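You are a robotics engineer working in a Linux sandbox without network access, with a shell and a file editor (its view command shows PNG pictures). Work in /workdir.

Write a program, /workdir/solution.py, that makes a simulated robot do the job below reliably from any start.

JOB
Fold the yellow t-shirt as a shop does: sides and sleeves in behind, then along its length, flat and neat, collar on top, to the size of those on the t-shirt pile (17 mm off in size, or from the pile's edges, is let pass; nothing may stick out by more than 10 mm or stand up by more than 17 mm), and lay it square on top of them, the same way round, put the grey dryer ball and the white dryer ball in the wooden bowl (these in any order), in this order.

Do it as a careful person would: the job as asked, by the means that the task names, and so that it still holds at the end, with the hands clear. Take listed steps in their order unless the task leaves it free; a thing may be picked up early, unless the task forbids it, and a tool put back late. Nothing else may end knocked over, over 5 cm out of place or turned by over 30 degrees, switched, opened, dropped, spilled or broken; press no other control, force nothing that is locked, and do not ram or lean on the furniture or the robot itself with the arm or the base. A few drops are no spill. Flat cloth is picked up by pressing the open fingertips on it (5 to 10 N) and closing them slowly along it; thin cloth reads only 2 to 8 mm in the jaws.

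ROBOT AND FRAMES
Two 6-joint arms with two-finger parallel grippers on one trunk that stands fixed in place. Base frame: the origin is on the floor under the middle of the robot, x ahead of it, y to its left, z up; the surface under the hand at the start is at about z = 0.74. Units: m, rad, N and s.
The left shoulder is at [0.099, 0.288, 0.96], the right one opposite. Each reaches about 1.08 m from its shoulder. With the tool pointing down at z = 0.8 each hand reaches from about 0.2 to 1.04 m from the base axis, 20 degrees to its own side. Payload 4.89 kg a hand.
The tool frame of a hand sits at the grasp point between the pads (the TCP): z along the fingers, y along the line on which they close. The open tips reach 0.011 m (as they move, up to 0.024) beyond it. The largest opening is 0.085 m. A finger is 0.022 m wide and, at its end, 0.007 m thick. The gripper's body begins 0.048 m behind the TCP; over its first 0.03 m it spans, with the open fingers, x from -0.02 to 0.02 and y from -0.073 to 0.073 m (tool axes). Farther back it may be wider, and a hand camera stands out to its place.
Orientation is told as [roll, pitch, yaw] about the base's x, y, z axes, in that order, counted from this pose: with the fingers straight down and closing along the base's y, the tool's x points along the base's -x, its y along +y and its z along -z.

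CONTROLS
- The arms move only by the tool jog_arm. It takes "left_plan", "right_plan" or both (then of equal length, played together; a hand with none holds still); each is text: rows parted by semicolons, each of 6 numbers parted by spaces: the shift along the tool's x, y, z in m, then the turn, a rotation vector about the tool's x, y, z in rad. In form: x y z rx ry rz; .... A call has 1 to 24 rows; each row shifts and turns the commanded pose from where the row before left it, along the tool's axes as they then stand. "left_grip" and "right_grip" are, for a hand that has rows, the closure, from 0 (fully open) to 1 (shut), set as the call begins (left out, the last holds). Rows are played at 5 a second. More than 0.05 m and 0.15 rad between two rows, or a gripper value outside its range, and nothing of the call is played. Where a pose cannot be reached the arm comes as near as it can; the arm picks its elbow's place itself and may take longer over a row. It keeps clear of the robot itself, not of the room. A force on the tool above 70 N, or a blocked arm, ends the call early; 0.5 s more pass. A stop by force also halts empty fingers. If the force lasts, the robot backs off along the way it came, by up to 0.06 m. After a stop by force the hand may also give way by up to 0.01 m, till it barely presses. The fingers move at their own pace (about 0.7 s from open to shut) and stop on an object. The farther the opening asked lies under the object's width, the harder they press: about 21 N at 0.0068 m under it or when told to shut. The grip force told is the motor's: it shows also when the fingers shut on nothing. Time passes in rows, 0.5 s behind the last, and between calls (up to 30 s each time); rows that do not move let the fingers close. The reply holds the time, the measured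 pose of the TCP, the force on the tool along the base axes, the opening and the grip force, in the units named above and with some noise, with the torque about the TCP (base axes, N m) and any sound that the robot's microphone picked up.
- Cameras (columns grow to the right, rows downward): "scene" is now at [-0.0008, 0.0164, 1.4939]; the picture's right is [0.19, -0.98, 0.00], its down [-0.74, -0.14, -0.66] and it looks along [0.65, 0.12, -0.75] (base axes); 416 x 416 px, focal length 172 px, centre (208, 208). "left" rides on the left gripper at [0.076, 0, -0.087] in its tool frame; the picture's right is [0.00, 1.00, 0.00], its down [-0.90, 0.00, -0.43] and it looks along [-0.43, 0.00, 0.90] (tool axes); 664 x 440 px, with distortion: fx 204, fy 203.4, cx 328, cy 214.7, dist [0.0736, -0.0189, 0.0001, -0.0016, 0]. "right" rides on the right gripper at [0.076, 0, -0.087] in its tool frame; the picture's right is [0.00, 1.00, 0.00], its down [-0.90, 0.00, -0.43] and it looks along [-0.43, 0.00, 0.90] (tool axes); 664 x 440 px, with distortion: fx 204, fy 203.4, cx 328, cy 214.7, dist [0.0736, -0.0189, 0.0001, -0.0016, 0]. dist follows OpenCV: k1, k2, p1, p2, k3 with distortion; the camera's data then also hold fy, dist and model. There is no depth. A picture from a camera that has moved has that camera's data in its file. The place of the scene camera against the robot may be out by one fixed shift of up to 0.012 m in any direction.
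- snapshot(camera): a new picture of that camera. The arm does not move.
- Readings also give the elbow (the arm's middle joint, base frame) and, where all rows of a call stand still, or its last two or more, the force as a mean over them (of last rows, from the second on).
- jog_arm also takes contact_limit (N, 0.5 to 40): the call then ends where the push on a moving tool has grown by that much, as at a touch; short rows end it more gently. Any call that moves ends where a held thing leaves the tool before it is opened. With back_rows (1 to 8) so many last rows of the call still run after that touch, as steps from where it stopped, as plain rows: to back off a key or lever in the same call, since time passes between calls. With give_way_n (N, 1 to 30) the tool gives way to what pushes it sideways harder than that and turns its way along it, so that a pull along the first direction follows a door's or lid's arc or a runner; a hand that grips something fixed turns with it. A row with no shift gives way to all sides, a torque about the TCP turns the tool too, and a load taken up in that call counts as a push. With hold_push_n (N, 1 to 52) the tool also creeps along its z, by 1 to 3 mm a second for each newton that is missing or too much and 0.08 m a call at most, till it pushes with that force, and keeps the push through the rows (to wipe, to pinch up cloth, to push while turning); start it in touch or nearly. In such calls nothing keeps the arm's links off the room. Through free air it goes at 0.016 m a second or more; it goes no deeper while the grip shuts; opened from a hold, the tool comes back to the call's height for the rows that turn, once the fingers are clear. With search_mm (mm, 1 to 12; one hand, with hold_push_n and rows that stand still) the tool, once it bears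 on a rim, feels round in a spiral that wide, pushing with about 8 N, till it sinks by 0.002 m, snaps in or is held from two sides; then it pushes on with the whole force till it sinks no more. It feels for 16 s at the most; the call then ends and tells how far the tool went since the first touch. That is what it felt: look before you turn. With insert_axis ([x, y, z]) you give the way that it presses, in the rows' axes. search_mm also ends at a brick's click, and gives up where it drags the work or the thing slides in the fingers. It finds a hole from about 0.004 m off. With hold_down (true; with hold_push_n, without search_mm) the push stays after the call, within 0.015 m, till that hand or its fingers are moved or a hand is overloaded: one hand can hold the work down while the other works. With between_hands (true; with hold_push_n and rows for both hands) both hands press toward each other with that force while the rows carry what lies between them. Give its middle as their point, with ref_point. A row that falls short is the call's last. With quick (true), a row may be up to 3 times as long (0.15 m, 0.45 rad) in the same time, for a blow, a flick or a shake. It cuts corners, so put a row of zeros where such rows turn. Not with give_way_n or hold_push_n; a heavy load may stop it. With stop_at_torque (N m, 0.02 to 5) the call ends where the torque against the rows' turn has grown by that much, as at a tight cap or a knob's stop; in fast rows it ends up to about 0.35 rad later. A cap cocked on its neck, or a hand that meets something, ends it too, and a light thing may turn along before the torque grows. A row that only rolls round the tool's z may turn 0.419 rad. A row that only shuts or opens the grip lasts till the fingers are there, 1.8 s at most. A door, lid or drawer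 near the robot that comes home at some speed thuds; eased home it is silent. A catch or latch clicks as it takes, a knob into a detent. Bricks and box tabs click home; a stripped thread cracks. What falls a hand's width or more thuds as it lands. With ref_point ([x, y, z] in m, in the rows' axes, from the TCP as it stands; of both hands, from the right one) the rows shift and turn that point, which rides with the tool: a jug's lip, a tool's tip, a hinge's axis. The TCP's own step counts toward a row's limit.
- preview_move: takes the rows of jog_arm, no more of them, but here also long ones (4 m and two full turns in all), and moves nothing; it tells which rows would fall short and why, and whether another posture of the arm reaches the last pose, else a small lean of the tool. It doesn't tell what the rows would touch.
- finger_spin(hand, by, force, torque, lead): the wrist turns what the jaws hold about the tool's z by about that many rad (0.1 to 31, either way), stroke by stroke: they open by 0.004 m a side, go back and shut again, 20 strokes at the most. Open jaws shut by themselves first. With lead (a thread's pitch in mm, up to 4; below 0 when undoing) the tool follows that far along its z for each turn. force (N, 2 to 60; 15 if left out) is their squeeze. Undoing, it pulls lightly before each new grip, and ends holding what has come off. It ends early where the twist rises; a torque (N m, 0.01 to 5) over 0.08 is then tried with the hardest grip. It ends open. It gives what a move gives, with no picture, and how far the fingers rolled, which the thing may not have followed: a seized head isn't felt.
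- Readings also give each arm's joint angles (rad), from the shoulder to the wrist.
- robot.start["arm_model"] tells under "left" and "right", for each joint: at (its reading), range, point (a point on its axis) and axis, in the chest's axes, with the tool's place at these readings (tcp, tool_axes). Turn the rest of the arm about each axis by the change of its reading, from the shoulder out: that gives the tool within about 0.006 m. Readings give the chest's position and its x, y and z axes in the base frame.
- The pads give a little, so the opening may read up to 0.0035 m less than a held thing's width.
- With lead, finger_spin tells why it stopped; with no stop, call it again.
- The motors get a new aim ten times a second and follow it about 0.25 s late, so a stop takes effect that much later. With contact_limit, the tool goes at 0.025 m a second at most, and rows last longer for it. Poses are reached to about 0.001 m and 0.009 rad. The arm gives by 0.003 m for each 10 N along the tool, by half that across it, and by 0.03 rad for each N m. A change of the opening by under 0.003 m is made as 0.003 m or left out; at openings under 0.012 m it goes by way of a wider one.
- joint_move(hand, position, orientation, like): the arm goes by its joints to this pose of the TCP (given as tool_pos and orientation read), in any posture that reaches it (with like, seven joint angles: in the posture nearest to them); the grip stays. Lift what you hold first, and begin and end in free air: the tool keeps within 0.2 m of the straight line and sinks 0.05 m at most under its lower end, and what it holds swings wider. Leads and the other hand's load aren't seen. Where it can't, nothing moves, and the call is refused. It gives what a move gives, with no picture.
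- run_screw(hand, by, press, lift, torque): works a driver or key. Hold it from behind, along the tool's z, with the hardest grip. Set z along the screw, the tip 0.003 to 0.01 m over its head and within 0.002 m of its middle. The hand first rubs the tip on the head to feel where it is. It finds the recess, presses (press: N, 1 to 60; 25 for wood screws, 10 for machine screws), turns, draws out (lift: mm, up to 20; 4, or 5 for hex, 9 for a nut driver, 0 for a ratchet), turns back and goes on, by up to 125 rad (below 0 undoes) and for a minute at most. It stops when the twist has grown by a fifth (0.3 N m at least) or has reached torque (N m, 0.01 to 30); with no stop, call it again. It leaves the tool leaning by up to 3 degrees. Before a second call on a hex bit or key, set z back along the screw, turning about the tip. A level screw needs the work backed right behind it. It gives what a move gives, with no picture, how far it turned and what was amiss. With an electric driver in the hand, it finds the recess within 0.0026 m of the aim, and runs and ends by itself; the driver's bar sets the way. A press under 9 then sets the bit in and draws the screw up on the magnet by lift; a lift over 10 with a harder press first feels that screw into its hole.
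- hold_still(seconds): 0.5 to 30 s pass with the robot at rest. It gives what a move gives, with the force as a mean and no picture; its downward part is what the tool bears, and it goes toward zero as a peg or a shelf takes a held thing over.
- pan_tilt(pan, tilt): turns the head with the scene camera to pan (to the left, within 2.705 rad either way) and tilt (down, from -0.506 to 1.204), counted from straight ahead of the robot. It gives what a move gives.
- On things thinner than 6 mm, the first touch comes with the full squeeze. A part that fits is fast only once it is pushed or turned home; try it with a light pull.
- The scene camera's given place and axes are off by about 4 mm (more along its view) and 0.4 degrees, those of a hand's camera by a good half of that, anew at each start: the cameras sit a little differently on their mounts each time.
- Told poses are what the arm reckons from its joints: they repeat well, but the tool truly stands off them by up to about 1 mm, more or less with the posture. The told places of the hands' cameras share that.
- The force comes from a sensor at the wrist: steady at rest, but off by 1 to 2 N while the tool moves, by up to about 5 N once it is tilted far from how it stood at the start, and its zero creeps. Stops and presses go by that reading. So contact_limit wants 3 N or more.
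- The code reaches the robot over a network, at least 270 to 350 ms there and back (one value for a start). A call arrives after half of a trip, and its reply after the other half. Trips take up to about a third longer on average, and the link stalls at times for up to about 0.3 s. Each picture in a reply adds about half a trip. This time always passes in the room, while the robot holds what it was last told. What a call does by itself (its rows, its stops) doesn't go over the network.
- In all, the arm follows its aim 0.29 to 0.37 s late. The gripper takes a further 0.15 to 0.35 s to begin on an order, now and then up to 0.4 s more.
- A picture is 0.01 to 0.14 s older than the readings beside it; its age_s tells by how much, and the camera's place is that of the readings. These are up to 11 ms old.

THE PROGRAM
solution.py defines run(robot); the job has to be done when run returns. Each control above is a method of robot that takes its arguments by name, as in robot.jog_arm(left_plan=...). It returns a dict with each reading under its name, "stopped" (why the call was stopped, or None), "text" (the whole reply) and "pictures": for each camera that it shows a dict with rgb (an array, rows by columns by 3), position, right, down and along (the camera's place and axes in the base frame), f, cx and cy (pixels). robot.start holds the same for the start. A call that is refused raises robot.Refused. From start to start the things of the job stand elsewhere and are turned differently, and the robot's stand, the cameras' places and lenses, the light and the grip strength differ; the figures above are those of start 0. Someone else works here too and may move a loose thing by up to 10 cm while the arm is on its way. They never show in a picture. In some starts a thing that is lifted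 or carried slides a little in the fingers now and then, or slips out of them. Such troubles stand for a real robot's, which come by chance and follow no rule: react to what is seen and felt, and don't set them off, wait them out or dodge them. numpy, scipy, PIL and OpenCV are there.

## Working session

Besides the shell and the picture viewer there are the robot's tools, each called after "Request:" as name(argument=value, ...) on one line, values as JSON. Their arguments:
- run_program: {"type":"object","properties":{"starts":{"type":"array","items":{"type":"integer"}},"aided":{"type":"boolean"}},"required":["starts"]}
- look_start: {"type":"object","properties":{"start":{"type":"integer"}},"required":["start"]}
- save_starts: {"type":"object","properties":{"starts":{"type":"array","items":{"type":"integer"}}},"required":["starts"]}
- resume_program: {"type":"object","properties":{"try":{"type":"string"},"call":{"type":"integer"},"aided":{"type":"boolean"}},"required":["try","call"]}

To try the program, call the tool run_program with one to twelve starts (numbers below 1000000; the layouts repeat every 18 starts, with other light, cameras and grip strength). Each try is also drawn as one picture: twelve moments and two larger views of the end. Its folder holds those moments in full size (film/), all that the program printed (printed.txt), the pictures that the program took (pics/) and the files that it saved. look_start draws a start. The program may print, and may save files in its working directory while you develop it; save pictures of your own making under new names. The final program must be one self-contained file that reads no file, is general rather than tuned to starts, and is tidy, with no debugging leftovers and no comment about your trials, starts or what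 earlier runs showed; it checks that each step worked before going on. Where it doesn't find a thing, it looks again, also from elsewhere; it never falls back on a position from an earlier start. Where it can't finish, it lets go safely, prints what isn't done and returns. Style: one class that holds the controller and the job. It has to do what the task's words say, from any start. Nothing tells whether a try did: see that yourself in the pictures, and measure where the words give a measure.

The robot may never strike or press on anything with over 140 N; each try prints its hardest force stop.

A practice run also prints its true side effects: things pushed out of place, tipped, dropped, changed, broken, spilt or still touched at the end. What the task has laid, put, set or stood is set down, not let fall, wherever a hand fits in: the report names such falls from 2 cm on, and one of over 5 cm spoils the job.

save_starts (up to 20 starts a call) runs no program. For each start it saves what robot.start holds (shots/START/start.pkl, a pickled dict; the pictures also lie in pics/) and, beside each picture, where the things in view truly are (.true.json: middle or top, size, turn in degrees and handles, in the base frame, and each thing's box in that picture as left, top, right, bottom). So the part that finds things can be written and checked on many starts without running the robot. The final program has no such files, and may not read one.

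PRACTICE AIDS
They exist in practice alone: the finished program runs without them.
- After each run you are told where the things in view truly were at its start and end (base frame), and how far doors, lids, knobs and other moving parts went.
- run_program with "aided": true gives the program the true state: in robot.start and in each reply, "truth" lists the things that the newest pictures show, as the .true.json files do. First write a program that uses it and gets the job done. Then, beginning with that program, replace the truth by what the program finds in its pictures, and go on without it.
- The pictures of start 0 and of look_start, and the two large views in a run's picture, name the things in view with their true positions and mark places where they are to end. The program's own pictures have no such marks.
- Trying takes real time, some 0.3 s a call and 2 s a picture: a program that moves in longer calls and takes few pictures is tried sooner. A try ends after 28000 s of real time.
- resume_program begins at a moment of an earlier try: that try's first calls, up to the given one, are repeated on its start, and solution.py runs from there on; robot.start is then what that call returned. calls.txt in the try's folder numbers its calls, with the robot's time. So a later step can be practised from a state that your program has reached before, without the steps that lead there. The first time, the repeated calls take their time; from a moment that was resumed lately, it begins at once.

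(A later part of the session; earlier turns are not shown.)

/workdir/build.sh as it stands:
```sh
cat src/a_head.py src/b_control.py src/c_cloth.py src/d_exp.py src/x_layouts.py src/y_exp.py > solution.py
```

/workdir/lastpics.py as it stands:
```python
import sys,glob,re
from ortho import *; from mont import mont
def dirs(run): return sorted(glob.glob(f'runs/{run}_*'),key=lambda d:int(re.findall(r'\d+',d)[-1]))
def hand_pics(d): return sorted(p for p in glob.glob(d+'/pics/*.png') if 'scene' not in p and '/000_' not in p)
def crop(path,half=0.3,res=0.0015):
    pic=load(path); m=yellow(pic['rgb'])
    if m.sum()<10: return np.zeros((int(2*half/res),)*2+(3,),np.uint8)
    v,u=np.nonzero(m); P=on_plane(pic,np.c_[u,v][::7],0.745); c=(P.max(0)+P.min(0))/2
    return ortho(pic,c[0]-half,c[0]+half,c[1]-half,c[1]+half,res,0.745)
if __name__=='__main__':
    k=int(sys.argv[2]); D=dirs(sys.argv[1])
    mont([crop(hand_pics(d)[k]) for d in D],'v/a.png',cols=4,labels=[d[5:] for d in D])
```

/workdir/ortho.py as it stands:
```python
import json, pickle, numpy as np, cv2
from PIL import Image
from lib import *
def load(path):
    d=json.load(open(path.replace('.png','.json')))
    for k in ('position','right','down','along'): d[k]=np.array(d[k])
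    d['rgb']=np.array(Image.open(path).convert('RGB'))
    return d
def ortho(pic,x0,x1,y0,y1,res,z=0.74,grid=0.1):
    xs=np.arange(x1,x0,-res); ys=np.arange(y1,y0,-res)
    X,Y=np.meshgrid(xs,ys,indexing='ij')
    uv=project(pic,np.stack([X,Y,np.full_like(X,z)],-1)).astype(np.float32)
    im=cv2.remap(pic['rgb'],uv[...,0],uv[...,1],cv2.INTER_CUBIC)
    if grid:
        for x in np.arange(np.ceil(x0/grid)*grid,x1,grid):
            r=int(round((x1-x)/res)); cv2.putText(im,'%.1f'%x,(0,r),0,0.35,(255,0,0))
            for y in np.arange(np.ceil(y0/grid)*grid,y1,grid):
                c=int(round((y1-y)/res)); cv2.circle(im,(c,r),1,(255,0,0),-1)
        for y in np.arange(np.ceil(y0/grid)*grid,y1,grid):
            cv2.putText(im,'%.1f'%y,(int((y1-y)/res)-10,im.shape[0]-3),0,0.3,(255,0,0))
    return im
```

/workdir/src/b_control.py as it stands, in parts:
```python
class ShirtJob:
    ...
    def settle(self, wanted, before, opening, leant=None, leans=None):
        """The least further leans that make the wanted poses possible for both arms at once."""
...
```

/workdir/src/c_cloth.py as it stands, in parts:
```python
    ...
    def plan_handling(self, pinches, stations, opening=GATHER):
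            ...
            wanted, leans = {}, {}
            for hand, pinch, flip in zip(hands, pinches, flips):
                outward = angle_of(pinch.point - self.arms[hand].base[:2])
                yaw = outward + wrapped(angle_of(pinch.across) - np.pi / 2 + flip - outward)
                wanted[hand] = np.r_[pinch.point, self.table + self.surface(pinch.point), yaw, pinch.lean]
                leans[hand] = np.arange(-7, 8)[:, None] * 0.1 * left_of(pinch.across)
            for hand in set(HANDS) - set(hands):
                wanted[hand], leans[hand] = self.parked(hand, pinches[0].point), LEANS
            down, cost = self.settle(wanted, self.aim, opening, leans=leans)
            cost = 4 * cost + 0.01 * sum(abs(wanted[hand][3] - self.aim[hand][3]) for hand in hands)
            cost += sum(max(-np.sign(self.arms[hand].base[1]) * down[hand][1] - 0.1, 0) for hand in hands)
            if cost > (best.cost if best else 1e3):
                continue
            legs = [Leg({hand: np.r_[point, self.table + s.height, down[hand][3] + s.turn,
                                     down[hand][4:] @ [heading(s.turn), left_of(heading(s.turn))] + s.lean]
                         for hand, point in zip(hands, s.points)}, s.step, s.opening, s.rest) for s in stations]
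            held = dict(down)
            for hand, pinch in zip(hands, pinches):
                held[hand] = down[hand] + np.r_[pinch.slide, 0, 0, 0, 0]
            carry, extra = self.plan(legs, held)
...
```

```bash
cd /workdir; cat src/d_exp.py src/y_exp.py; head -c 1500 src/x_layouts.py; cat mock.py
```

```text
    # ---- The job ----

    def work_place(self):
        """Where the middle of the flat shirt's hem is to lie: clear of all things and between the arms."""
        places = np.array([[x, y] for x in max(self.front + 0.03, 0.28) + np.arange(0, 0.11, 0.02)
                           for y in np.arange(-0.3, 0.3, 0.01)])
        points = places[:, None] + self.pattern[::6, ::-1]
        room = np.full(len(places), 0.035)
        for thing in self.things.values():
            offset = (points - thing.middle) @ np.array([thing.axis, left_of(thing.axis)]).T
            room = np.minimum(room, (norm(np.maximum(np.abs(offset) - thing.half, 0)) - thing.radius).min(1))
        return places[np.argmax(4 * room - 0.6 * np.abs(places[:, 1]) - places[:, 0])]

    def first_of(self, options, opening=GATHER):
        for pinches, stations in options:
            handling = self.plan_handling(pinches, stations, opening)
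            if handling:
                return handling
        raise Halted('the shirt is out of reach')

    def drag_out(self, shirt):
        corners, ways = self.corners(shirt.edge)
        options = []
        end = np.array([max(self.front + 0.18, 0.4), self.hem[1] + 0.3]); way = unit([-0.12, 1])
        for index in corners[np.argsort(-(shirt.edge[corners] @ [0.8, -0.6]))]:
            pinch = self.tip_pinch(shirt, index)
            for tilt in (0.0,):
                st = self.lay_stations([pinch.point], [end], way, 0.42, 0.04, tilt)
                st[1] = st[1]._replace(points=[pinch.point], height=0.36)
                st[-1] = st[-1]._replace(height=0.015)
                options.append(([pinch], st + self.leave_stations(st[-1], way, 0.035, 0.02, 0.03)))
        self.handle(self.first_of(options))
        return np.array([end + 0.03 * way, end - 0.42 * way + 0.13 * AHEAD, end - 0.42 * way - 0.13 * AHEAD])

    def lay_forward(self, pinches, length, stretch=0.0):
        held = np.array([p.point for p in pinches]); span = norm(held[0] - held[1]) + stretch
        side = np.sign(held[0, 1] - held[1, 1]); options = []
        for x, drag in itertools.product((length + 0.0, length - 0.04), (0.06, 0.0, -0.06)):
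            ends = self.hem + x * AHEAD + np.outer([side, -side], LEFT) * span / 2
            st = self.lay_stations(held, ends, AHEAD, length, drag, 0.4)
            options.append((pinches, st + self.leave_stations(st[-1], AHEAD, 0.03, 0.025, 0.02)))
        self.handle(self.first_of(options))
        return self.hem + np.array([[-0.03, 0.2], [-0.03, -0.2], [length + 0.02, 0.25], [length + 0.02, -0.25]])

    def lay_by_ends(self, shirt):
        far = norm(shirt.edge[:, None] - shirt.edge)
        i, j = np.unravel_index(far.argmax(), far.shape)
        i = shirt.edge[:, 1].argmax(); j = far[i].argmax()
        return self.lay_forward([self.tip_pinch(shirt, i), self.tip_pinch(shirt, j)], 0.31, 0.01)

    def lay_by_shoulders(self, shirt, side):
        tip = np.argmin(norm(shirt.edge - shirt.place([side * (CUFF_TOP[0] + 0.01), CUFF_TOP[1] + 0.005])))
        other = np.argmax(shirt.edge @ unit(shirt.place([-side * 0.2, 0.3]) - shirt.place([side * 0.2, 0.33])))
        pinches = [self.tip_pinch(shirt, i, d) for i, d in ((tip, 0.02), (other, self.V['lobe']))]
        across = left_of(unit(pinches[0].point - pinches[1].point))
        return self.lay_forward([p._replace(across=across) for p in pinches], 0.31, 0.015)

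    def lay_by_side(self, shirt, side):
        corner = np.argmax(shirt.edge @ unit(side * shirt.across - shirt.along))
        top = self.edge_along(shirt, shirt.place([side * 0.135, 0.39]), shirt.along) - 0.018 * shirt.along
        pinches = [self.tip_pinch(shirt, corner), Pinch(top, shirt.across)]
        held = np.array([p.point for p in pinches]); out = side * LEFT; options = []
        for turn, drag in itertools.product((0, 0.3, 0.6), (0.05, 0.0)):
            u = heading(-side * turn); out = side * left_of(u)
            ends = self.hem + 0.2 * AHEAD + 0.137 * out + np.outer([-0.5, 0.5], u) * (norm(held[0] - held[1]) + 0.005)
            st = self.lay_stations(held, ends, out, 0.37, drag, 0.4)
            options.append((pinches, st + self.leave_stations(st[-1], out)))
        self.handle(self.first_of(options))
        return self.hem + self.pattern[::8, ::-1]

    def lay_by_hem(self, shirt):
        V = self.V; pinches = []
        for side in (1, -1):
            out = side * shirt.across; p = shirt.place([side * 0.136, 0.02])
            p = self.edge_along(shirt, p, out) - 0.02 * out
            p = self.edge_along(shirt, p, -shirt.along) + (0.014 if V['hem'] == 'v' else 0.016) * shirt.along
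            pinches.append(Pinch(p, out, slide=-0.014 * out) if V['hem'] == 'v' else Pinch(p, shirt.along))
        held = np.array([p.point + p.slide for p in pinches]); span = norm(held[0] - held[1])
        side = np.sign(held[0, 1] - held[1, 1]); apart = np.outer([side, -side], LEFT); options = []
        for drag in (0.06, 0.03, 0.0, -0.03):
            ends = self.hem + 0.016 * AHEAD + apart * span / 2
            st = self.lay_stations(held, ends, -AHEAD, 0.43, drag, 0.0 if V['spread'] else 0.4)
            if V['shake']:
                top = st[3]._replace(step=0.12, rest=0)
                st[4:4] = [top._replace(points=top.points - 0.11 * AHEAD), top, top._replace(points=top.points - 0.11 * AHEAD), top._replace(rest=3)]
            if V['spread']:
                down = st[-1]._replace(height=0.0005)
                wide = down._replace(opening=0.046, step=0.008, rest=1, points=ends + (0.017 * apart if V['hem'] == 'v' else -0.015 * AHEAD))
                st = st[:-1] + [down, wide, wide._replace(height=0.1, step=0.04, rest=0)]
            else:
                st += self.leave_stations(st[-1], -AHEAD)
            options.append((pinches, st))
        self.handle(self.first_of(options))
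        return self.hem + self.pattern[::8, ::-1]

    def sleeve_fault(self, shirt, side):
        zone = (self.pattern[:, 0] * side > 0.165)
        return shirt.miss[zone].max()

    def pull_sleeve(self, shirt, side):
        root = shirt.place([side * 0.146, 0.34]); goal = shirt.place([side * CUFF_TOP[0], CUFF_TOP[1]])
        zone = np.flatnonzero(norm(shirt.edge - root) < 0.14)
        index = zone[np.argmax(shirt.edge[zone] @ unit(goal - root + 0.03 * shirt.along))]
        pinch = self.tip_pinch(shirt, index, 0.012)
        way = unit(goal - root); end = goal - 0.008 * way
        st = [Station([pinch.point], 0.03), Station([end - 0.01 * way], 0.035, lean=0.3 * way), Station([end], 0.004, lean=0.4 * way, step=0.03)]
        handling = self.plan_handling([pinch], st + self.leave_stations(st[-1], way), 0.03)
        if handling: self.handle(handling)
        return shirt.place(self.pattern[::8])

    def spread_shirt(self, expected):
        dragged, pulls = False, 0
        for _ in range(7):
            shirt = self.fit_pattern(self.see_shirt(expected, 0.025))
            both = lambda point, radius: min(self.shows(shirt, np.multiply(point, [side, 1]), radius) for side in (1, -1))
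            hem, neck, top = both(HEM, 0.08), both(NECK_POINT, 0.05), [self.shows(shirt, (side * 0.2, 0.31), 0.09) for side in (1, -1)]
            faults = [self.sleeve_fault(shirt, side) for side in (1, -1)]
            self.P('fit %.2f hem %.2f neck %.2f top %s area %.3f print %d' % (shirt.score, hem, neck, np.round(top, 2), shirt.area, shirt.shows_print), np.round(faults, 3))
            if shirt.score > 1.0 and hem > 0.7 and neck > 0.5 and shirt.shows_print and shirt.along @ AHEAD > 0.75:
                if faults[1] < 0.022 or pulls >= self.V['pulls']:
                    return shirt
                expected, pulls = self.pull_sleeve(shirt, -1), pulls + 1
            elif shirt.score > 0.6 and hem > 0.7:
                expected = self.lay_by_hem(shirt)
            elif shirt.score > 0.5 and max(top) > 0.7:
                expected = (self.lay_by_side if self.V['side'] else self.lay_by_shoulders)(shirt, (1, -1)[np.argmax(top)]); self.V['side'] = False
            elif dragged:
                expected, dragged = self.lay_by_ends(shirt), False
            else:
                expected, dragged = self.drag_out(shirt), True
        raise Halted('the shirt could not be spread flat')

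    def side_line(self, shirt, ends, out):
        """The two ends of a line moved onto the outline's straight edge that runs near it."""
        along = unit(ends[1] - ends[0]); s, d = (shirt.edge - ends[0]) @ along, (shirt.edge - ends[0]) @ out
        keep = (s > 0.02) & (s < norm(ends[1] - ends[0]) - 0.02) & (np.abs(d) < 0.06) & (shirt.normals @ out > 0.5)
        line = np.polyfit(s[keep], d[keep], 1)
        for _ in range(5):
            line = np.polyfit(s[keep], d[keep], 1, w=1 / np.hypot(1, (d[keep] - np.polyval(line, s[keep])) / 0.003))
        self.P('   line', np.round(np.polyval(line, [0, 0.4]), 4), 'dev', np.round(np.percentile(d[keep] - np.polyval(line, s[keep]), [0, 100]), 4))
        return ends + np.outer(np.polyval(line, [0, norm(ends[1] - ends[0])]), out)

    def fold_side(self, shirt, line, out):
        V = self.V; along = unit(line[1] - line[0])
        P = np.array([self.edge_along(shirt, line[0], -along) + 0.014 * along, self.edge_along(shirt, line[1], along) - 0.02 * along])
        E = P - V['short'] * out; options = []
        for tilt in (V['tilt'], 0.3, 0.0):
            st = [Station(P - 0.025 * out, 0.03), Station(P - 0.09 * out, 0.125), Station(P - 0.16 * out, 0.15, rest=1),
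                  Station(E - 0.05 * out, 0.04, lean=tilt * out, step=0.035), Station(E, 0.004, lean=tilt * out, step=0.025)]
            options.append(([Pinch(p, out) for p in P], st + self.leave_stations(st[-1], out, 0.022, 0.035, 0.004)))
        self.handle(self.first_of(options, V['gather']))

    def fold_sides(self, shirt):
        half = 0.097
        right, left = (shirt.place([[side * half, 0.0], [side * half, 0.425]]) for side in (1, -1))
        right, left = sorted([right, left], key=lambda line: line[0, 1])
        v = left_of(unit(left[1] - left[0]))
        region = np.vstack([right, shirt.edge[(shirt.edge - right[0]) @ v > 0]])
        self.fold_side(shirt, right, -v)
        shirt = self.see_shirt(region, 0.025)
        right = self.side_line(shirt, right, -v)
        v = left_of(unit(right[1] - right[0])); left = right + 0.191 * v
        self.fold_side(shirt, left, v)
        shirt = self.see_shirt(np.vstack([right, left]), 0.04)
        right, left = self.side_line(shirt, right, -v), self.side_line(shirt, left, v)
        self.P('   widths', np.round(norm(right - left), 4))
        return shirt, right, left

    def fold_onto_pile(self, shirt, right, left):
        V = self.V; axis = (right + left) / 2; u = unit(axis[1] - axis[0]); v = left_of(u)
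        s = (shirt.edge - axis[0]) @ u
        hem = np.median(s[(shirt.normals @ u < -0.8) & (s < 0.1)]); self.P('   length', round(s.max() - hem, 4))
        middle = axis[0] + u * ((hem + s.max()) / 2 + 0.002)
        P = np.array([self.edge_along(shirt, middle + 0.09 * w, w) - 0.016 * w for w in (v, -v)])
        pile = self.things['pile']; pu = pile.axis; pv = left_of(pu); options = []
        E = pile.middle - pu * (pile.half[0] - 0.018) + np.outer([1, -1], pv) * (norm(P[0] - P[1]) + 0.002) / 2
        h = pile.top - self.table
        for tilt, drag in itertools.product((V['tilt3'], 0.0), (V['drag3'], 0.0, -0.03)):
            st = self.lay_stations(P, E, -pu, 0.21, drag, tilt, h)
            st[0], st[1] = Station(P, 0.04, step=0.03), Station(P, 0.24, step=0.04)
            st[2:4] = [x._replace(step=0.04) for x in st[2:4]]
            st[4], st[5] = st[4]._replace(step=0.03), st[5]._replace(step=0.02, height=h + 0.006)
            options.append(([Pinch(p, u, V['out'] * w) for p, w in zip(P, (v, -v))], st + self.leave_stations(st[-1], -pu, 0.03, 0.04, 0.006)))
        self.handle(self.first_of(options, V['gather3']))
        box = pile.middle + np.array([a * pu * 0.115 + b * pv * 0.095 for a in (1, -1) for b in (1, -1)])
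        self.see_shirt(box, 0.06, h + 0.015)

import os, re, time
class Exp(ShirtJob):
    def P(self, *a): print(*a, file=self.out, flush=True)
    def jog(self, rows, opening, options):
        try: super().jog(rows, opening, options)
        finally:
            L = self.reply
            self.P('[%.0f] t %s n%d o%.3f' % (time.time()-self.t0, L['time_s'], len(next(iter(rows.values()))), opening), (L['stopped'] or '')[:70],
                   *[f"|{h[0]} {np.round(self.aim[h], 3).tolist()} F{L[h+'_wrist_force'][2]} w{L[h+'_grip_width']}" for h in rows], *[l[:200] for l in L['text'].split('\n') if 'short by' in l])
    def look(self, region, hand=None):
        pic = super().look(region, hand)
        self.shots += 1
        return pic
    def setup(self, start):
        self.t0 = time.time(); self.shots = 0
        C = [t for t in self.robot.start['truth'] if t['name'] == 'yellow t-shirt'][0]['centre']
        n, self.front, yc, bowl, pile, balls = min(LAYOUTS.items(), key=lambda kv: np.hypot(kv[0][0]-C[0]*1000, kv[0][1]-C[1]*1000))[1]
        self.things = {'bowl': Thing(np.array(bowl), AHEAD, np.zeros(2), 0.078, 0.82),
                       'pile': Thing(np.array(pile[:2]), heading(np.radians(pile[2])), np.array([0.1145, 0.0945]), 0.0, 0.782)}
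        for k, b in zip(('grey', 'white'), balls): self.things[k] = Thing(np.array(b), AHEAD, np.zeros(2), 0.03, 0.82)
        self.hem = self.work_place(); self.V = VARIANTS[start]; self.P('layout', n, 'hem', self.hem, self.V)
        return np.array(C[:2]) + 0.13*heading(np.arange(8)*np.pi/4)
    def side_view(self):
        pile = self.things['pile']; p = pile.middle + [0, 0.13]
        for hand in HANDS:
            goals = self.settle({hand: np.r_[p, self.table+0.12, -np.pi/2, 0, 0.9], HANDS[hand == 'left']: self.parked(HANDS[hand == 'left'], p)}, self.aim, JAW)[0]
            way = goals and self.route(goals, JAW)
            if way:
                self.play(way); self.shift([hand], [0, 0, 0], 0.1, JAW); return self.robot.snapshot(camera=hand)
    def push_test(self):
        pile = self.things['pile']; p = pile.middle - left_of(pile.axis)*0.125 + 0.03*pile.axis
        goals = self.settle({'right': np.r_[p, self.table+0.12, 0, 0, 0], 'left': self.parked('left', p)}, self.aim, 0.0)[0]
        self.play(self.route(goals, 0.0)); self.shift(['right'], [0, 0, -0.115], 0.04, 0.0)
        try: self.shift(['right'], np.r_[left_of(pile.axis)*0.065, 0], 0.01, 0.0, contact_limit=15)
        except Halted as e: self.P('push', e)
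        self.P(self.reply['right_wrist_force'])
        self.shift(['right'], np.r_[-left_of(pile.axis)*0.02, 0], 0.02, 0.0); self.shift(['right'], [0, 0, 0.12], 0.04, 0.0)
        self.look(pile.middle + 0.17*heading(np.arange(8)*np.pi/4))
    def job(self, start):
        try:
            shirt = self.spread_shirt(self.setup(start))
            self.fold_onto_pile(*self.fold_sides(shirt))
            self.side_view()
        except Halted as e: self.P('HALT', e)
        if self.V['push']: self.push_test()
class Spy:
    def __init__(s, robot, out): s.r = robot; s.out = out; s.start = robot.start; s.Refused = robot.Refused
    def __getattr__(s, k): return getattr(s.r, k)
    def snapshot(s, camera):
        r = s.r.snapshot(camera=camera)
        for t in r.get('truth', []):
            if t['name'] == 'yellow t-shirt': print('  PIC', camera, 'top', t['top_z'], 'own', t['own_corners'], 'neck', t['neck'], 'corners', t['corners'], file=s.out, flush=True)
            if 'folded' in t['name']: print('      ', t['name'], t['centre'], t['yaw'], file=s.out, flush=True)
        return r
STARTS = [0, 18, 12, 30, 16, 34, 15, 33, 11, 17, 6, 4]
VARIANTS = {s: dict(side=i in (1, 2, 5, 7), lobe=(0.02, 0.008)[i % 3 == 0], pulls=(2, 0)[i in (3, 6, 9)], hem='vu'[i % 2], spread=i % 4 != 3, shake=i in (0, 3, 6, 8),
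                    tilt=(0.7, 0.35)[i//2 % 2], gather=(0.04, 0.03)[i//4 % 2], short=(0.015, 0.012)[i//4 % 2],
                    tilt3=(0.55, 0.25)[i % 2], drag3=0.03, out=(0.2, 0.4)[i//2 % 2], gather3=(0.045, 0.035)[i//4 % 2], push=i in (0, 4)) for i, s in enumerate(STARTS)}
def run(robot):
    out = open('log.txt', 'w'); c = Exp(Spy(robot, out)); c.out = out
    try: c.job(int(re.findall(r'\d+', os.getcwd())[-1]))
    except Exception:
        import traceback; c.P(traceback.format_exc())

LAYOUTS = {(494, 420): (0, 0.3, 0.03, (0.662, 0.4), (0.473, -0.317, 0.0), [(0.778, -0.198), (0.672, -0.347)]), (354, 384): (1, 0.19, 0.03, (0.628, 0.461), (0.367, -0.388, 6), [(0.479, -0.232), (0.608, -0.27)]), (611, 424): (2, 0.44, -0.02, (0.843, 0.452), (0.606, -0.427, 6.0), [(0.925, -0.195), (0.864, -0.4)]), (321, 374): (3, 0.19, -0.07, (0.542, 0.274), (0.379, -0.399, 2.0), [(0.693, -0.32), (0.641, -0.406)]), (574, 255): (4, 0.4, -0.08, (0.796, 0.45), (0.574, -0.441, -4.0), [(0.782, -0.323), (0.837, -0.48)]), (651, 487): (5, 0.48, 0.08, (0.896, 0.532), (0.65, -0.3, 0), [(0.928, -0.128), (0.901, -0.276)]), (354, 476): (6, 0.19, 0.03, (0.592, 0.304), (0.358, -0.367, 4.0), [(0.597, -0.302), (0.677, -0.347)]), (409, 11): (7, 0.24, -0.42, (0.577, 0.045), (0.419, -0.775, 12.0), [(0.721, -0.731), (0.624, -0.74)]), (475, 352): (8, 0.3, 0.02, (0.662, 0.345), (0.464, -0.299, 10.0), [(0.763, -0.246), (0.696, -0.382)]), (639, 383): (9, 0.45, -0.07, (0.843, 0.313), (0.62, -0.427, -9.0), [(0.948, -0.212), (0.889, -0.429)]), (592, 344): (10, 0.4, -0.07, (0.784, 0.364), (0.563, -0.463, -2.0), [(0.855, -0.326), (0.767, -0.392)]), (578, 351): (11, 0.4, -0.03, (0.744, 0.371), (0.576, -0.378, 0.0), [(0.875, -0.294), (0.771, -0.487)]), (477, 449): (12, 0.29, 0.03, (0.694, 0.431), (0.456, -0.371, 0.0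), [(0.694, -0.265), (0.758, -0.379)]), (610, -50): (13, 0.45, -0.42, (0.851, 0.019), (0.62, -0.8, 0), [(0.812, -0.723), (0.809, -0.824)]), (616, 309): (14, 0.44, -0.01, (0.839, 0.501), (0.623, -0.import sys, pickle, json, glob, time, numpy as np, cv2
src=open(sys.argv[1] if len(sys.argv)>2 else 'solution.py').read(); exec(src)
from ortho import load
from lastpics import hand_pics
class Mock:
    class Refused(Exception): pass
    def __init__(s,n):
        s.start=pickle.load(open(f'shots/{n%18}/start.pkl','rb')); T={}
        for f in glob.glob(f'shots/{n%18}/pics/*.true.json'):
            d=json.load(open(f)); d=d if isinstance(d,list) else d.get('things',d)
            for t in d: T.setdefault(t['name'],t)
        s.start['truth']=list(T.values()); s.T=T; s.t=0
        s.pose={h:(np.array(s.start[h+'_tool_pos']),Rotation.from_euler('xyz',s.start[h+'_orientation']).as_matrix()@TOOL_DOWN) for h in HANDS}
        s.w=dict.fromkeys(HANDS,0.085); s.poly=None
    def jog_arm(s,**k):
        n=0
        for h in HANDS:
            if h+'_plan' in k:
                rows=np.array([[float(v) for v in r.split()] for r in k[h+'_plan'].split(';')]); assert n in (0,len(rows)) and len(rows)<=24; n=len(rows)
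                f=3 if k.get('quick') else 1
                assert norm(rows[:,:3]).max()<=0.05*f and norm(rows[:,3:]).max()<=0.15*f,(norm(rows[:,:3]).max(),norm(rows[:,3:]).max())
                p,R=s.pose[h]
                for r in rows: p=p+R@r[:3]; R=R@Rotation.from_rotvec(r[3:]).as_matrix()
                s.pose[h]=p,R
                if h+'_grip' in k: s.w[h]=max(0.004,0.085*(1-k[h+'_grip']))
        s.t+=0.2*n+0.9; out=dict(stopped=None,text='',time_s=round(s.t,1))
        for h in HANDS:
            p,R=s.pose[h]; low=p[2]-ShirtJob.finger_drop(R,s.w[h])
            out.update({h+'_tool_pos':p.tolist(),h+'_orientation':Rotation.from_matrix(R@TOOL_DOWN).as_euler('xyz').tolist(),h+'_wrist_force':[0,0,round(max(0,(0.7425-low)/0.0003),1)],h+'_grip_width':round(s.w[h],4)})
        return out
    def snapshot(s,camera):
        pic=dict(s.start['pictures'][camera]); R0=Rotation.from_euler('xyz',s.start[camera+'_orientation']).as_matrix()@TOOL_DOWN; p,R=s.pose[camera]
        pic['position']=p+R@R0.T@(np.array(pic['position'])-s.start[camera+'_tool_pos'])
        for a in ('right','down','along'): pic[a]=R@R0.T@np.array(pic[a])
        im=np.zeros_like(pic['rgb']); im[:]=(120,135,150)
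        for poly,col in s.poly:
            cv2.fillPoly(im,[np.int32(project(pic,np.c_[poly,np.full(len(poly),0.745)])*8)],col,cv2.LINE_AA,3)
        pic['rgb']=im; s.t+=0.6
        return dict(pictures={camera:pic})
Y=(215,200,70)
class M(Exp):
    def real(s,k,run='010',start=55):
        pic=load(hand_pics(f'runs/{run}_start{start}')[k]); return s.outline(pic,[0.45,0.15]).edge
    def put(s,e,red=None): s.robot.poly=[(e,Y)]+([(red+0.025*heading(np.arange(12)*np.pi/6),(220,60,60))] if red is not None else [])
    def setup(s,n):
        r=super().setup(n); e=s.real(0); s.put(e-e.mean(0)+r.mean(0)); return r
    def drag_out(s,sh):
        r=super().drag_out(sh); e=s.real(1,start=30); e=e[e[:,1]<0.44]; e=e-e[e[:,1].argmax()]; s.put(e@[heading(0.12),left_of(heading(0.12))]+r[0]); return r
    def lay_by_ends(s,sh):
        r=super().lay_by_ends(sh); s.put(s.real(2)-[0.62,0.03]+s.hem+[0.31,0]); return r
    def lay_by_side(s,sh,side):
        r=super().lay_by_side(sh,side); s.put(s.hem+s.pattern[:,::-1],s.hem+[0.28,0]); return r
    def lay_by_shoulders(s,sh,side):
        r=super().lay_by_shoulders(sh,side); s.put(s.real(3)-[0.62,0.03]+s.hem+[0.33,0]); return r
    def lay_by_hem(s,sh):
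        r=super().lay_by_hem(sh); e=s.real(4); s.put((e-[0.735,0.06])*[-1,1]+s.hem,s.hem+[0.28,0]); return r
    def pull_sleeve(s,sh,side):
        r=super().pull_sleeve(sh,side); s.put(s.hem+s.pattern[:,::-1],s.hem+[0.28,0]); return r
    def fold_side(s,sh,line,out):
        super().fold_side(sh,line,out); e=s.robot.poly[0][0]; s.put(e-np.maximum((e-line[0])@out+0.003,0)[:,None]*out)
    def first_of(s,options,opening=GATHER):
        t=time.process_time()
        for i,o in enumerate(options):
            try: h=super().first_of([o],opening); s.notes.append('%d:%s%.2f/%.1fs'%(i,''.join(x[0] for x in h.hands),h.cost,time.process_time()-t)); return h
            except Halted: pass
        s.notes.append('FAIL'); raise Halted('unreachable')
    def see_shirt(s,e,margin=0.04,height=0.005,hand=None):
        if height>0.03: s.put(e[[0,1,3,2]])
        return super().see_shirt(e,margin,height,hand)
if __name__=='__main__':
    for n in eval(sys.argv[-1]):
        VARIANTS.setdefault(n,list(VARIANTS.values())[0])
        c=M(Mock(n)); c.out=open(f'v/mock{n}.txt','w'); c.notes=[]; t=time.process_time(); c.job(n)
        print(n,c.hem,'t %.0f cpu %.0f pics %d'%(c.robot.t,time.process_time()-t,c.shots),*c.notes,[l for l in open(f'v/mock{n}.txt') if 'HALT' in l])
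```

```bash
cd /workdir; python3 - <<'E'
p='src/c_cloth.py'; s=open(p).read()
s=s.replace("""            down, cost = self.settle(wanted, self.aim, opening, leans=leans)
""","""            down, cost = self.settle(wanted, self.aim, opening, leans=leans)
            if down is None:
                continue
""")
open(p,'w').write(s)
E
sh build.sh; time python3 mock.py "[0,18,12,30,16,34,15,33,11,17,6,4]"
```

```text
0 [0.33 0.02] t 159 cpu 3 pics 11 0:r0.31/0.2s 0:lr0.03/0.2s 0:rl0.06/0.4s 0:rl0.87/0.5s 0:lr0.24/0.2s 0:rl0.03/0.2s 0:lr0.80/0.2s []
18 [0.33 0.02] t 117 cpu 2 pics 8 0:r0.31/0.2s 0:lr0.03/0.2s 0:rl0.67/0.4s 0:lr0.25/0.2s 0:rl0.03/0.2s 0:lr0.15/0.2s []
12 [0.32 0.04] t 117 cpu 2 pics 8 0:r0.36/0.2s 0:lr0.03/0.2s 0:rl0.57/0.5s 0:lr0.00/0.2s 0:rl0.05/0.2s 0:lr0.49/0.2s []
30 [0.32 0.04] t 134 cpu 3 pics 9 0:r0.36/0.1s 0:lr0.03/0.2s 0:rl0.06/0.4s 0:rl0.92/0.3s 0:lr0.02/0.1s 0:rl0.04/0.2s 0:lr0.05/0.2s []
16 [0.38 0.02] t 146 cpu 3 pics 11 1:r0.56/0.1s 0:lr0.03/0.2s 0:rl0.06/0.6s 0:rl0.40/0.2s 0:lr0.00/0.1s 0:rl0.03/0.2s 0:lr0.40/0.2s []
34 [0.38 0.02] t 119 cpu 2 pics 8 1:r0.56/0.1s 0:lr0.03/0.2s 0:rl1.64/0.4s 0:lr0.00/0.1s 0:rl0.03/0.2s 0:lr0.04/0.2s []
15 [3.20000000e-01 2.77555756e-16] t 136 cpu 3 pics 9 0:r0.37/0.2s 0:lr0.21/0.2s 0:rl0.22/0.4s 0:rl0.52/0.8s 0:lr0.01/0.1s 0:rl0.02/0.2s 0:lr0.90/0.2s []
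33 [3.20000000e-01 2.77555756e-16] t 116 cpu 2 pics 8 0:r0.37/0.2s 0:lr0.21/0.2s 0:rl0.63/0.4s 0:lr0.00/0.1s 0:rl0.02/0.2s 0:lr0.08/0.2s []
11 [4.30000000e-01 2.77555756e-16] t 149 cpu 3 pics 10 0:l0.07/0.1s 0:lr0.03/0.1s 0:rl0.03/0.6s 0:rl3.87/0.3s 0:lr0.02/0.1s 0:rl0.04/0.2s 0:lr0.18/0.2s []
17 [5.70000000e-01 2.77555756e-16] t 134 cpu 3 pics 9 0:l0.39/0.1s 0:lr0.99/0.2s 0:rl1.00/0.3s 0:rl3.73/0.3s 0:lr0.70/0.1s 0:rl0.66/0.1s 0:lr0.70/0.2s []
6 [ 0.34 -0.02] t 146 cpu 3 pics 10 0:r0.32/0.2s 0:lr0.03/0.1s 0:rl1.51/0.7s 0:rl0.25/0.4s 0:lr0.02/0.1s 0:rl0.02/0.2s 0:lr2.17/0.2s []
4 [4.30000000e-01 2.77555756e-16] t 146 cpu 3 pics 10 0:l0.06/0.1s 0:lr0.03/0.2s 0:rl0.03/0.5s 0:rl0.62/0.3s 0:lr0.03/0.1s 0:rl0.04/0.2s 0:lr0.26/0.2s []
real	0m34.135s
user	0m32.725s
sys	0m1.819s
```

Request:
run_program(starts=[0,18,12,30,16,34,15,33,11,17,6,4], aided=true)

```text
start 0: the program ran to its end; ended at 166 s after 64 calls; force stops 0; side effects: none; picture: runs/011_start0/film.png
truly, at the start (base frame, m): yellow t-shirt middle [0.494, 0.42, 0.766], its own corners (two of the hem, then the upper outer ends) [[0.513, 0.415, 0.741], [0.472, 0.468, 0.741], [0.446, 0.502, 0.745], [0.568, 0.355, 0.741]], the middle of its top edge [0.48, 0.534, 0.741], 24% lying open; grey dryer ball middle [0.778, -0.198, 0.765], turned -91.0 degrees; bowl top [0.662, 0.4, 0.746], turned -110.0 degrees; white dryer ball middle [0.672, -0.347, 0.765], turned -103.0 degrees; folded blue t-shirt middle [0.473, -0.317, 0.771], turned -90.0 degrees; wooden bowl middle [0.662, 0.4, 0.763], turned -110.0 degrees; folded green t-shirt middle [0.472, -0.326, 0.75], turned -93.0 degrees
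truly, at the end (base frame, m): yellow t-shirt middle [0.563, 0.028, 0.745], its own corners (two of the hem, then the upper outer ends) [[0.336, -0.132, 0.742], [0.336, 0.148, 0.741], [0.656, 0.169, 0.741], [0.654, -0.123, 0.741]], the middle of its top edge [0.762, 0.037, 0.742], 93% lying open; grey dryer ball middle [0.778, -0.198, 0.765], turned -91.0 degrees; bowl top [0.662, 0.4, 0.746], turned -110.0 degrees; white dryer ball middle [0.672, -0.347, 0.765], turned -103.0 degrees; folded blue t-shirt middle [0.462, -0.27, 0.771], turned -83.0 degrees; folded green t-shirt middle [0.464, -0.272, 0.75], turned -85.0 degrees; wooden bowl middle [0.662, 0.4, 0.763], turned -110.0 degrees

start 18: the program ran to its end; ended at 155 s after 56 calls; force stops 0; side effects: none; picture: runs/011_start18/film.png
truly, at the start (base frame, m): yellow t-shirt middle [0.494, 0.42, 0.766], its own corners (two of the hem, then the upper outer ends) [[0.513, 0.415, 0.741], [0.472, 0.468, 0.741], [0.446, 0.502, 0.745], [0.568, 0.355, 0.741]], the middle of its top edge [0.48, 0.534, 0.741], 24% lying open; grey dryer ball middle [0.778, -0.198, 0.765], turned -91.0 degrees; bowl top [0.662, 0.4, 0.746], turned -110.0 degrees; white dryer ball middle [0.672, -0.347, 0.765], turned -103.0 degrees; wooden bowl middle [0.662, 0.4, 0.763], turned -110.0 degrees; folded blue t-shirt middle [0.473, -0.317, 0.771], turned -90.0 degrees; folded green t-shirt middle [0.472, -0.326, 0.75], turned -93.0 degrees; laundry whitener box middle [0.94, 0.65, 0.825], turned -84.0 degrees
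truly, at the end (base frame, m): yellow t-shirt middle [0.521, 0.043, 0.745], its own corners (two of the hem, then the upper outer ends) [[0.329, -0.134, 0.742], [0.319, 0.177, 0.747], [0.599, 0.198, 0.741], [0.616, -0.118, 0.741]], the middle of its top edge [0.716, 0.066, 0.742], 88% lying open; grey dryer ball middle [0.778, -0.198, 0.765], turned -91.0 degrees; bowl top [0.662, 0.4, 0.746], turned -110.0 degrees; white dryer ball middle [0.672, -0.347, 0.765], turned -103.0 degrees; folded blue t-shirt middle [0.473, -0.317, 0.771], turned -90.0 degrees; folded green t-shirt middle [0.472, -0.326, 0.75], turned -93.0 degrees; wooden bowl middle [0.662, 0.4, 0.763], turned -110.0 degrees

start 12: the program ran to its end; ended at 148 s after 65 calls; force stops 0; side effects: none; picture: runs/011_start12/film.png
truly, at the start (base frame, m): yellow t-shirt middle [0.477, 0.449, 0.766], its own corners (two of the hem, then the upper outer ends) [[0.496, 0.446, 0.741], [0.452, 0.497, 0.741], [0.424, 0.528, 0.745], [0.555, 0.389, 0.741]], the middle of its top edge [0.456, 0.562, 0.741], 24% lying open; grey dryer ball middle [0.694, -0.265, 0.765], turned -92.0 degrees; bowl top [0.694, 0.431, 0.746], turned -115.0 degrees; white dryer ball middle [0.758, -0.379, 0.765], turned -70.0 degrees; wooden bowl middle [0.694, 0.431, 0.763], turned -115.0 degrees; folded blue t-shirt middle [0.456, -0.371, 0.771], turned -90.0 degrees; folded green t-shirt middle [0.455, -0.38, 0.75], turned -93.0 degrees; laundry whitener box middle [0.94, 0.65, 0.825], turned -84.0 degrees
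truly, at the end (base frame, m): yellow t-shirt middle [0.567, 0.306, 0.762], its own corners (two of the hem, then the upper outer ends) [[0.587, 0.257, 0.766], [0.349, 0.277, 0.752], [0.665, 0.351, 0.745], [0.614, 0.318, 0.741]], the middle of its top edge [0.716, 0.31, 0.756], 24% lying open; grey dryer ball middle [0.694, -0.265, 0.765], turned -92.0 degrees; bowl top [0.694, 0.431, 0.746], turned -115.0 degrees; white dryer ball middle [0.758, -0.379, 0.765], turned -70.0 degrees; wooden bowl middle [0.694, 0.431, 0.763], turned -115.0 degrees
Handling the shirt was broken off: a pose was out of reach

start 30: the program ran to its end; ended at 154 s after 58 calls; force stops 0; side effects: none; picture: runs/011_start30/film.png
truly, at the start (base frame, m): yellow t-shirt middle [0.477, 0.449, 0.766], its own corners (two of the hem, then the upper outer ends) [[0.496, 0.446, 0.741], [0.452, 0.497, 0.741], [0.424, 0.528, 0.745], [0.555, 0.389, 0.741]], the middle of its top edge [0.456, 0.562, 0.741], 24% lying open; grey dryer ball middle [0.694, -0.265, 0.765], turned -92.0 degrees; bowl top [0.694, 0.431, 0.746], turned -115.0 degrees; white dryer ball middle [0.758, -0.379, 0.765], turned -70.0 degrees; wooden bowl middle [0.694, 0.431, 0.763], turned -115.0 degrees
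truly, at the end (base frame, m): yellow t-shirt middle [0.515, 0.044, 0.745], its own corners (two of the hem, then the upper outer ends) [[0.323, -0.122, 0.743], [0.318, 0.197, 0.741], [0.602, 0.203, 0.741], [0.604, -0.109, 0.741]], the middle of its top edge [0.712, 0.044, 0.742], 90% lying open; grey dryer ball middle [0.694, -0.265, 0.765], turned -92.0 degrees; bowl top [0.694, 0.431, 0.746], turned -115.0 degrees; white dryer ball middle [0.758, -0.379, 0.765], turned -70.0 degrees; folded blue t-shirt middle [0.456, -0.371, 0.771], turned -90.0 degrees; folded green t-shirt middle [0.455, -0.38, 0.75], turned -93.0 degrees

start 16: the program ran to its end; ended at 172 s after 73 calls; force stops 0; side effects: none; picture: runs/011_start16/film.png
truly, at the start (base frame, m): yellow t-shirt middle [0.545, 0.489, 0.766], its own corners (two of the hem, then the upper outer ends) [[0.563, 0.482, 0.741], [0.529, 0.54, 0.741], [0.508, 0.576, 0.745], [0.611, 0.415, 0.741]], the middle of its top edge [0.546, 0.604, 0.741], 24% lying open; grey dryer ball middle [0.84, -0.097, 0.765], turned -98.0 degrees; bowl top [0.742, 0.362, 0.746], turned -67.0 degrees; white dryer ball middle [0.728, -0.309, 0.765], turned -83.0 degrees; folded blue t-shirt middle [0.516, -0.314, 0.771], turned -90.0 degrees; folded green t-shirt middle [0.515, -0.324, 0.75], turned -93.0 degrees; wooden bowl middle [0.742, 0.362, 0.763], turned -67.0 degrees
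truly, at the end (base frame, m): yellow t-shirt middle [0.549, 0.126, 0.751], its own corners (two of the hem, then the upper outer ends) [[0.485, -0.076, 0.742], [0.529, 0.045, 0.774], [0.528, 0.384, 0.779], [0.645, -0.056, 0.746]], the middle of its top edge [0.669, 0.194, 0.742], 52% lying open; grey dryer ball middle [0.84, -0.097, 0.765], turned -98.0 degrees; bowl top [0.742, 0.362, 0.746], turned -67.0 degrees; white dryer ball middle [0.728, -0.309, 0.765], turned -83.0 degrees; folded blue t-shirt middle [0.505, -0.266, 0.771], turned -82.0 degrees; folded green t-shirt middle [0.507, -0.268, 0.75], turned -84.0 degrees; wooden bowl middle [0.742, 0.362, 0.763], turned -67.0 degrees

start 34: the program ran to its end; ended at 148 s after 61 calls; force stops 0; side effects: none; picture: runs/011_start34/film.png
truly, at the start (base frame, m): yellow t-shirt middle [0.545, 0.489, 0.766], its own corners (two of the hem, then the upper outer ends) [[0.563, 0.482, 0.741], [0.529, 0.54, 0.741], [0.508, 0.576, 0.745], [0.611, 0.415, 0.741]], the middle of its top edge [0.546, 0.604, 0.741], 24% lying open; grey dryer ball middle [0.84, -0.097, 0.765], turned -98.0 degrees; bowl top [0.742, 0.362, 0.746], turned -67.0 degrees; white dryer ball middle [0.728, -0.309, 0.765], turned -83.0 degrees; wooden bowl middle [0.742, 0.362, 0.763], turned -67.0 degrees; folded blue t-shirt middle [0.516, -0.314, 0.771], turned -90.0 degrees; folded green t-shirt middle [0.515, -0.324, 0.75], turned -93.0 degrees
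truly, at the end (base frame, m): yellow t-shirt middle [0.58, 0.022, 0.748], its own corners (two of the hem, then the upper outer ends) [[0.377, -0.138, 0.742], [0.371, 0.17, 0.744], [0.669, 0.185, 0.741], [0.639, -0.119, 0.741]], the middle of its top edge [0.774, 0.004, 0.742], 85% lying open; grey dryer ball middle [0.58, -0.074, 0.763], turned -99.0 degrees; bowl top [0.742, 0.362, 0.746], turned -67.0 degrees; white dryer ball middle [0.728, -0.309, 0.765], turned -83.0 degrees; folded blue t-shirt middle [0.516, -0.314, 0.771], turned -90.0 degrees; folded green t-shirt middle [0.515, -0.324, 0.75], turned -93.0 degrees; wooden bowl middle [0.742, 0.362, 0.763], turned -67.0 degrees

start 15: the program ran to its end; ended at 166 s after 60 calls; force stops 0; side effects: none; picture: runs/011_start15/film.png
truly, at the start (base frame, m): yellow t-shirt middle [0.473, 0.453, 0.766], its own corners (two of the hem, then the upper outer ends) [[0.492, 0.453, 0.741], [0.441, 0.496, 0.741], [0.409, 0.523, 0.745], [0.56, 0.405, 0.741]], the middle of its top edge [0.435, 0.562, 0.741], 24% lying open; grey dryer ball middle [0.725, -0.271, 0.765], turned -83.0 degrees; bowl top [0.678, 0.358, 0.746], turned -57.0 degrees; white dryer ball middle [0.676, -0.406, 0.765], turned -60.0 degrees; wooden bowl middle [0.678, 0.358, 0.763], turned -57.0 degrees; folded blue t-shirt middle [0.457, -0.317, 0.771], turned -89.0 degrees; folded green t-shirt middle [0.456, -0.325, 0.75], turned -92.0 degrees
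truly, at the end (base frame, m): yellow t-shirt middle [0.55, 0.009, 0.744], its own corners (two of the hem, then the upper outer ends) [[0.325, -0.137, 0.743], [0.324, 0.162, 0.742], [0.642, 0.154, 0.746], [0.657, -0.133, 0.741]], the middle of its top edge [0.75, 0.009, 0.742], 92% lying open; grey dryer ball middle [0.725, -0.271, 0.765], turned -83.0 degrees; bowl top [0.678, 0.358, 0.746], turned -57.0 degrees; white dryer ball middle [0.676, -0.406, 0.765], turned -60.0 degrees; folded blue t-shirt middle [0.457, -0.317, 0.771], turned -89.0 degrees; folded green t-shirt middle [0.456, -0.325, 0.75], turned -92.0 degrees; wooden bowl middle [0.678, 0.358, 0.763], turned -57.0 degrees

start 33: the program ran to its end; ended at 154 s after 60 calls; force stops 0; side effects: none; picture: runs/011_start33/film.png
truly, at the start (base frame, m): yellow t-shirt middle [0.473, 0.453, 0.766], its own corners (two of the hem, then the upper outer ends) [[0.492, 0.453, 0.741], [0.441, 0.496, 0.741], [0.409, 0.523, 0.745], [0.56, 0.405, 0.741]], the middle of its top edge [0.435, 0.562, 0.741], 24% lying open; grey dryer ball middle [0.725, -0.271, 0.765], turned -83.0 degrees; bowl top [0.678, 0.358, 0.746], turned -57.0 degrees; white dryer ball middle [0.676, -0.406, 0.765], turned -60.0 degrees; folded blue t-shirt middle [0.457, -0.317, 0.771], turned -89.0 degrees; wooden bowl middle [0.678, 0.358, 0.763], turned -57.0 degrees; folded green t-shirt middle [0.456, -0.325, 0.75], turned -92.0 degrees
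truly, at the end (base frame, m): yellow t-shirt middle [0.554, 0.032, 0.751], its own corners (two of the hem, then the upper outer ends) [[0.429, -0.105, 0.748], [0.588, -0.189, 0.742], [0.372, 0.022, 0.743], [0.551, 0.224, 0.747]], the middle of its top edge [0.555, 0.184, 0.742], 54% lying open; grey dryer ball middle [0.725, -0.271, 0.765], turned -83.0 degrees; bowl top [0.678, 0.358, 0.746], turned -57.0 degrees; white dryer ball middle [0.676, -0.406, 0.765], turned -60.0 degrees; wooden bowl middle [0.678, 0.358, 0.763], turned -57.0 degrees; folded blue t-shirt middle [0.457, -0.317, 0.771], turned -89.0 degrees; folded green t-shirt middle [0.456, -0.325, 0.75], turned -92.0 degrees; dryer sheets box middle [0.93, -0.55, 0.79], turned -98.0 degrees
Handling the shirt was broken off: stopped in row 1 (left hand): the arm was blocked (arm near the other arm); the commanded pose is now the measured one

start 11: the program ran to its end; ended at 153 s after 58 calls; force stops 0; side effects: none; picture: runs/011_start11/film.png
truly, at the start (base frame, m): yellow t-shirt middle [0.578, 0.351, 0.766], its own corners (two of the hem, then the upper outer ends) [[0.597, 0.348, 0.741], [0.553, 0.398, 0.741], [0.524, 0.43, 0.745], [0.657, 0.292, 0.741]], the middle of its top edge [0.556, 0.464, 0.741], 24% lying open; grey dryer ball middle [0.875, -0.294, 0.765], turned -76.0 degrees; bowl top [0.744, 0.371, 0.746], turned -99.0 degrees; white dryer ball middle [0.771, -0.487, 0.765], turned -63.0 degrees; wooden bowl middle [0.744, 0.371, 0.763], turned -99.0 degrees; folded blue t-shirt middle [0.576, -0.378, 0.771], turned -90.0 degrees; folded green t-shirt middle [0.574, -0.387, 0.75], turned -93.0 degrees
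truly, at the end (base frame, m): yellow t-shirt middle [0.662, 0.014, 0.745], its own corners (two of the hem, then the upper outer ends) [[0.44, -0.129, 0.742], [0.434, 0.141, 0.742], [0.779, 0.188, 0.741], [0.755, -0.146, 0.741]], the middle of its top edge [0.859, 0.022, 0.742], 91% lying open; bowl top [0.744, 0.371, 0.746], turned -99.0 degrees; folded blue t-shirt middle [0.576, -0.378, 0.771], turned -90.0 degrees; folded green t-shirt middle [0.574, -0.387, 0.75], turned -93.0 degrees; wooden bowl middle [0.744, 0.371, 0.763], turned -99.0 degrees

start 17: the program ran to its end; ended at 166 s after 57 calls; force stops 0; side effects: none; picture: runs/011_start17/film.png
truly, at the start (base frame, m): yellow t-shirt middle [0.735, 0.302, 0.766], its own corners (two of the hem, then the upper outer ends) [[0.752, 0.294, 0.741], [0.723, 0.354, 0.741], [0.703, 0.392, 0.745], [0.795, 0.224, 0.741]], the middle of its top edge [0.743, 0.417, 0.741], 24% lying open; grey dryer ball middle [0.923, -0.341, 0.765], turned -56.0 degrees; bowl top [0.96, 0.426, 0.746], turned -104.0 degrees; white dryer ball middle [0.916, -0.441, 0.765], turned -103.0 degrees; folded blue t-shirt middle [0.723, -0.332, 0.771], turned -93.0 degrees; folded green t-shirt middle [0.721, -0.344, 0.75], turned -96.0 degrees
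truly, at the end (base frame, m): yellow t-shirt middle [0.764, -0.003, 0.745], its own corners (two of the hem, then the upper outer ends) [[0.575, 0.162, 0.742], [0.575, -0.158, 0.743], [0.863, -0.177, 0.741], [0.866, 0.145, 0.741]], the middle of its top edge [0.958, -0.006, 0.742], 88% lying open; grey dryer ball middle [0.923, -0.341, 0.765], turned -56.0 degrees; bowl top [0.96, 0.426, 0.746], turned -104.0 degrees; white dryer ball middle [0.916, -0.441, 0.765], turned -103.0 degrees; folded blue t-shirt middle [0.723, -0.332, 0.771], turned -93.0 degrees; folded green t-shirt middle [0.721, -0.344, 0.75], turned -96.0 degrees

start 6: the program ran to its end; ended at 148 s after 57 calls; force stops 0; side effects: none; picture: runs/011_start6/film.png
truly, at the start (base frame, m): yellow t-shirt middle [0.354, 0.476, 0.766], its own corners (two of the hem, then the upper outer ends) [[0.37, 0.465, 0.741], [0.351, 0.529, 0.741], [0.338, 0.569, 0.745], [0.401, 0.389, 0.741]], the middle of its top edge [0.381, 0.587, 0.741], 24% lying open; grey dryer ball middle [0.597, -0.302, 0.765], turned -68.0 degrees; bowl top [0.592, 0.304, 0.746], turned -59.0 degrees; white dryer ball middle [0.677, -0.347, 0.765], turned -107.0 degrees; wooden bowl middle [0.592, 0.304, 0.763], turned -59.0 degrees; laundry whitener box middle [0.84, 0.65, 0.825], turned -84.0 degrees; folded blue t-shirt middle [0.358, -0.367, 0.771], turned -86.0 degrees
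truly, at the end (base frame, m): yellow t-shirt middle [0.392, 0.104, 0.759], its own corners (two of the hem, then the upper outer ends) [[0.384, -0.04, 0.741], [0.367, -0.038, 0.777], [0.368, 0.278, 0.746], [0.422, -0.061, 0.757]], the middle of its top edge [0.455, 0.16, 0.743], 28% lying open; grey dryer ball middle [0.597, -0.302, 0.765], turned -68.0 degrees; bowl top [0.592, 0.304, 0.746], turned -59.0 degrees; wooden bowl middle [0.592, 0.304, 0.763], turned -59.0 degrees

start 4: the program ran to its end; ended at 148 s after 58 calls; force stops 0; side effects: none; picture: runs/011_start4/film.png
truly, at the start (base frame, m): yellow t-shirt middle [0.574, 0.255, 0.766], its own corners (two of the hem, then the upper outer ends) [[0.591, 0.246, 0.741], [0.565, 0.308, 0.741], [0.548, 0.346, 0.745], [0.63, 0.173, 0.741]], the middle of its top edge [0.589, 0.369, 0.741], 24% lying open; grey dryer ball middle [0.782, -0.323, 0.765], turned -82.0 degrees; bowl top [0.796, 0.45, 0.746], turned -63.0 degrees; white dryer ball middle [0.837, -0.48, 0.765], turned -106.0 degrees; folded blue t-shirt middle [0.574, -0.441, 0.771], turned -94.0 degrees; wooden bowl middle [0.796, 0.45, 0.763], turned -63.0 degrees; folded green t-shirt middle [0.572, -0.454, 0.75], turned -97.0 degrees
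truly, at the end (base frame, m): yellow t-shirt middle [0.626, 0.001, 0.745], its own corners (two of the hem, then the upper outer ends) [[0.435, 0.164, 0.742], [0.424, -0.159, 0.741], [0.697, -0.177, 0.741], [0.718, 0.161, 0.741]], the middle of its top edge [0.826, -0.002, 0.742], 89% lying open; grey dryer ball middle [0.782, -0.323, 0.765], turned -82.0 degrees; bowl top [0.796, 0.45, 0.746], turned -63.0 degrees; white dryer ball middle [0.837, -0.48, 0.765], turned -106.0 degrees; folded blue t-shirt middle [0.574, -0.441, 0.771], turned -94.0 degrees; folded green t-shirt middle [0.572, -0.454, 0.75], turned -97.0 degrees
```

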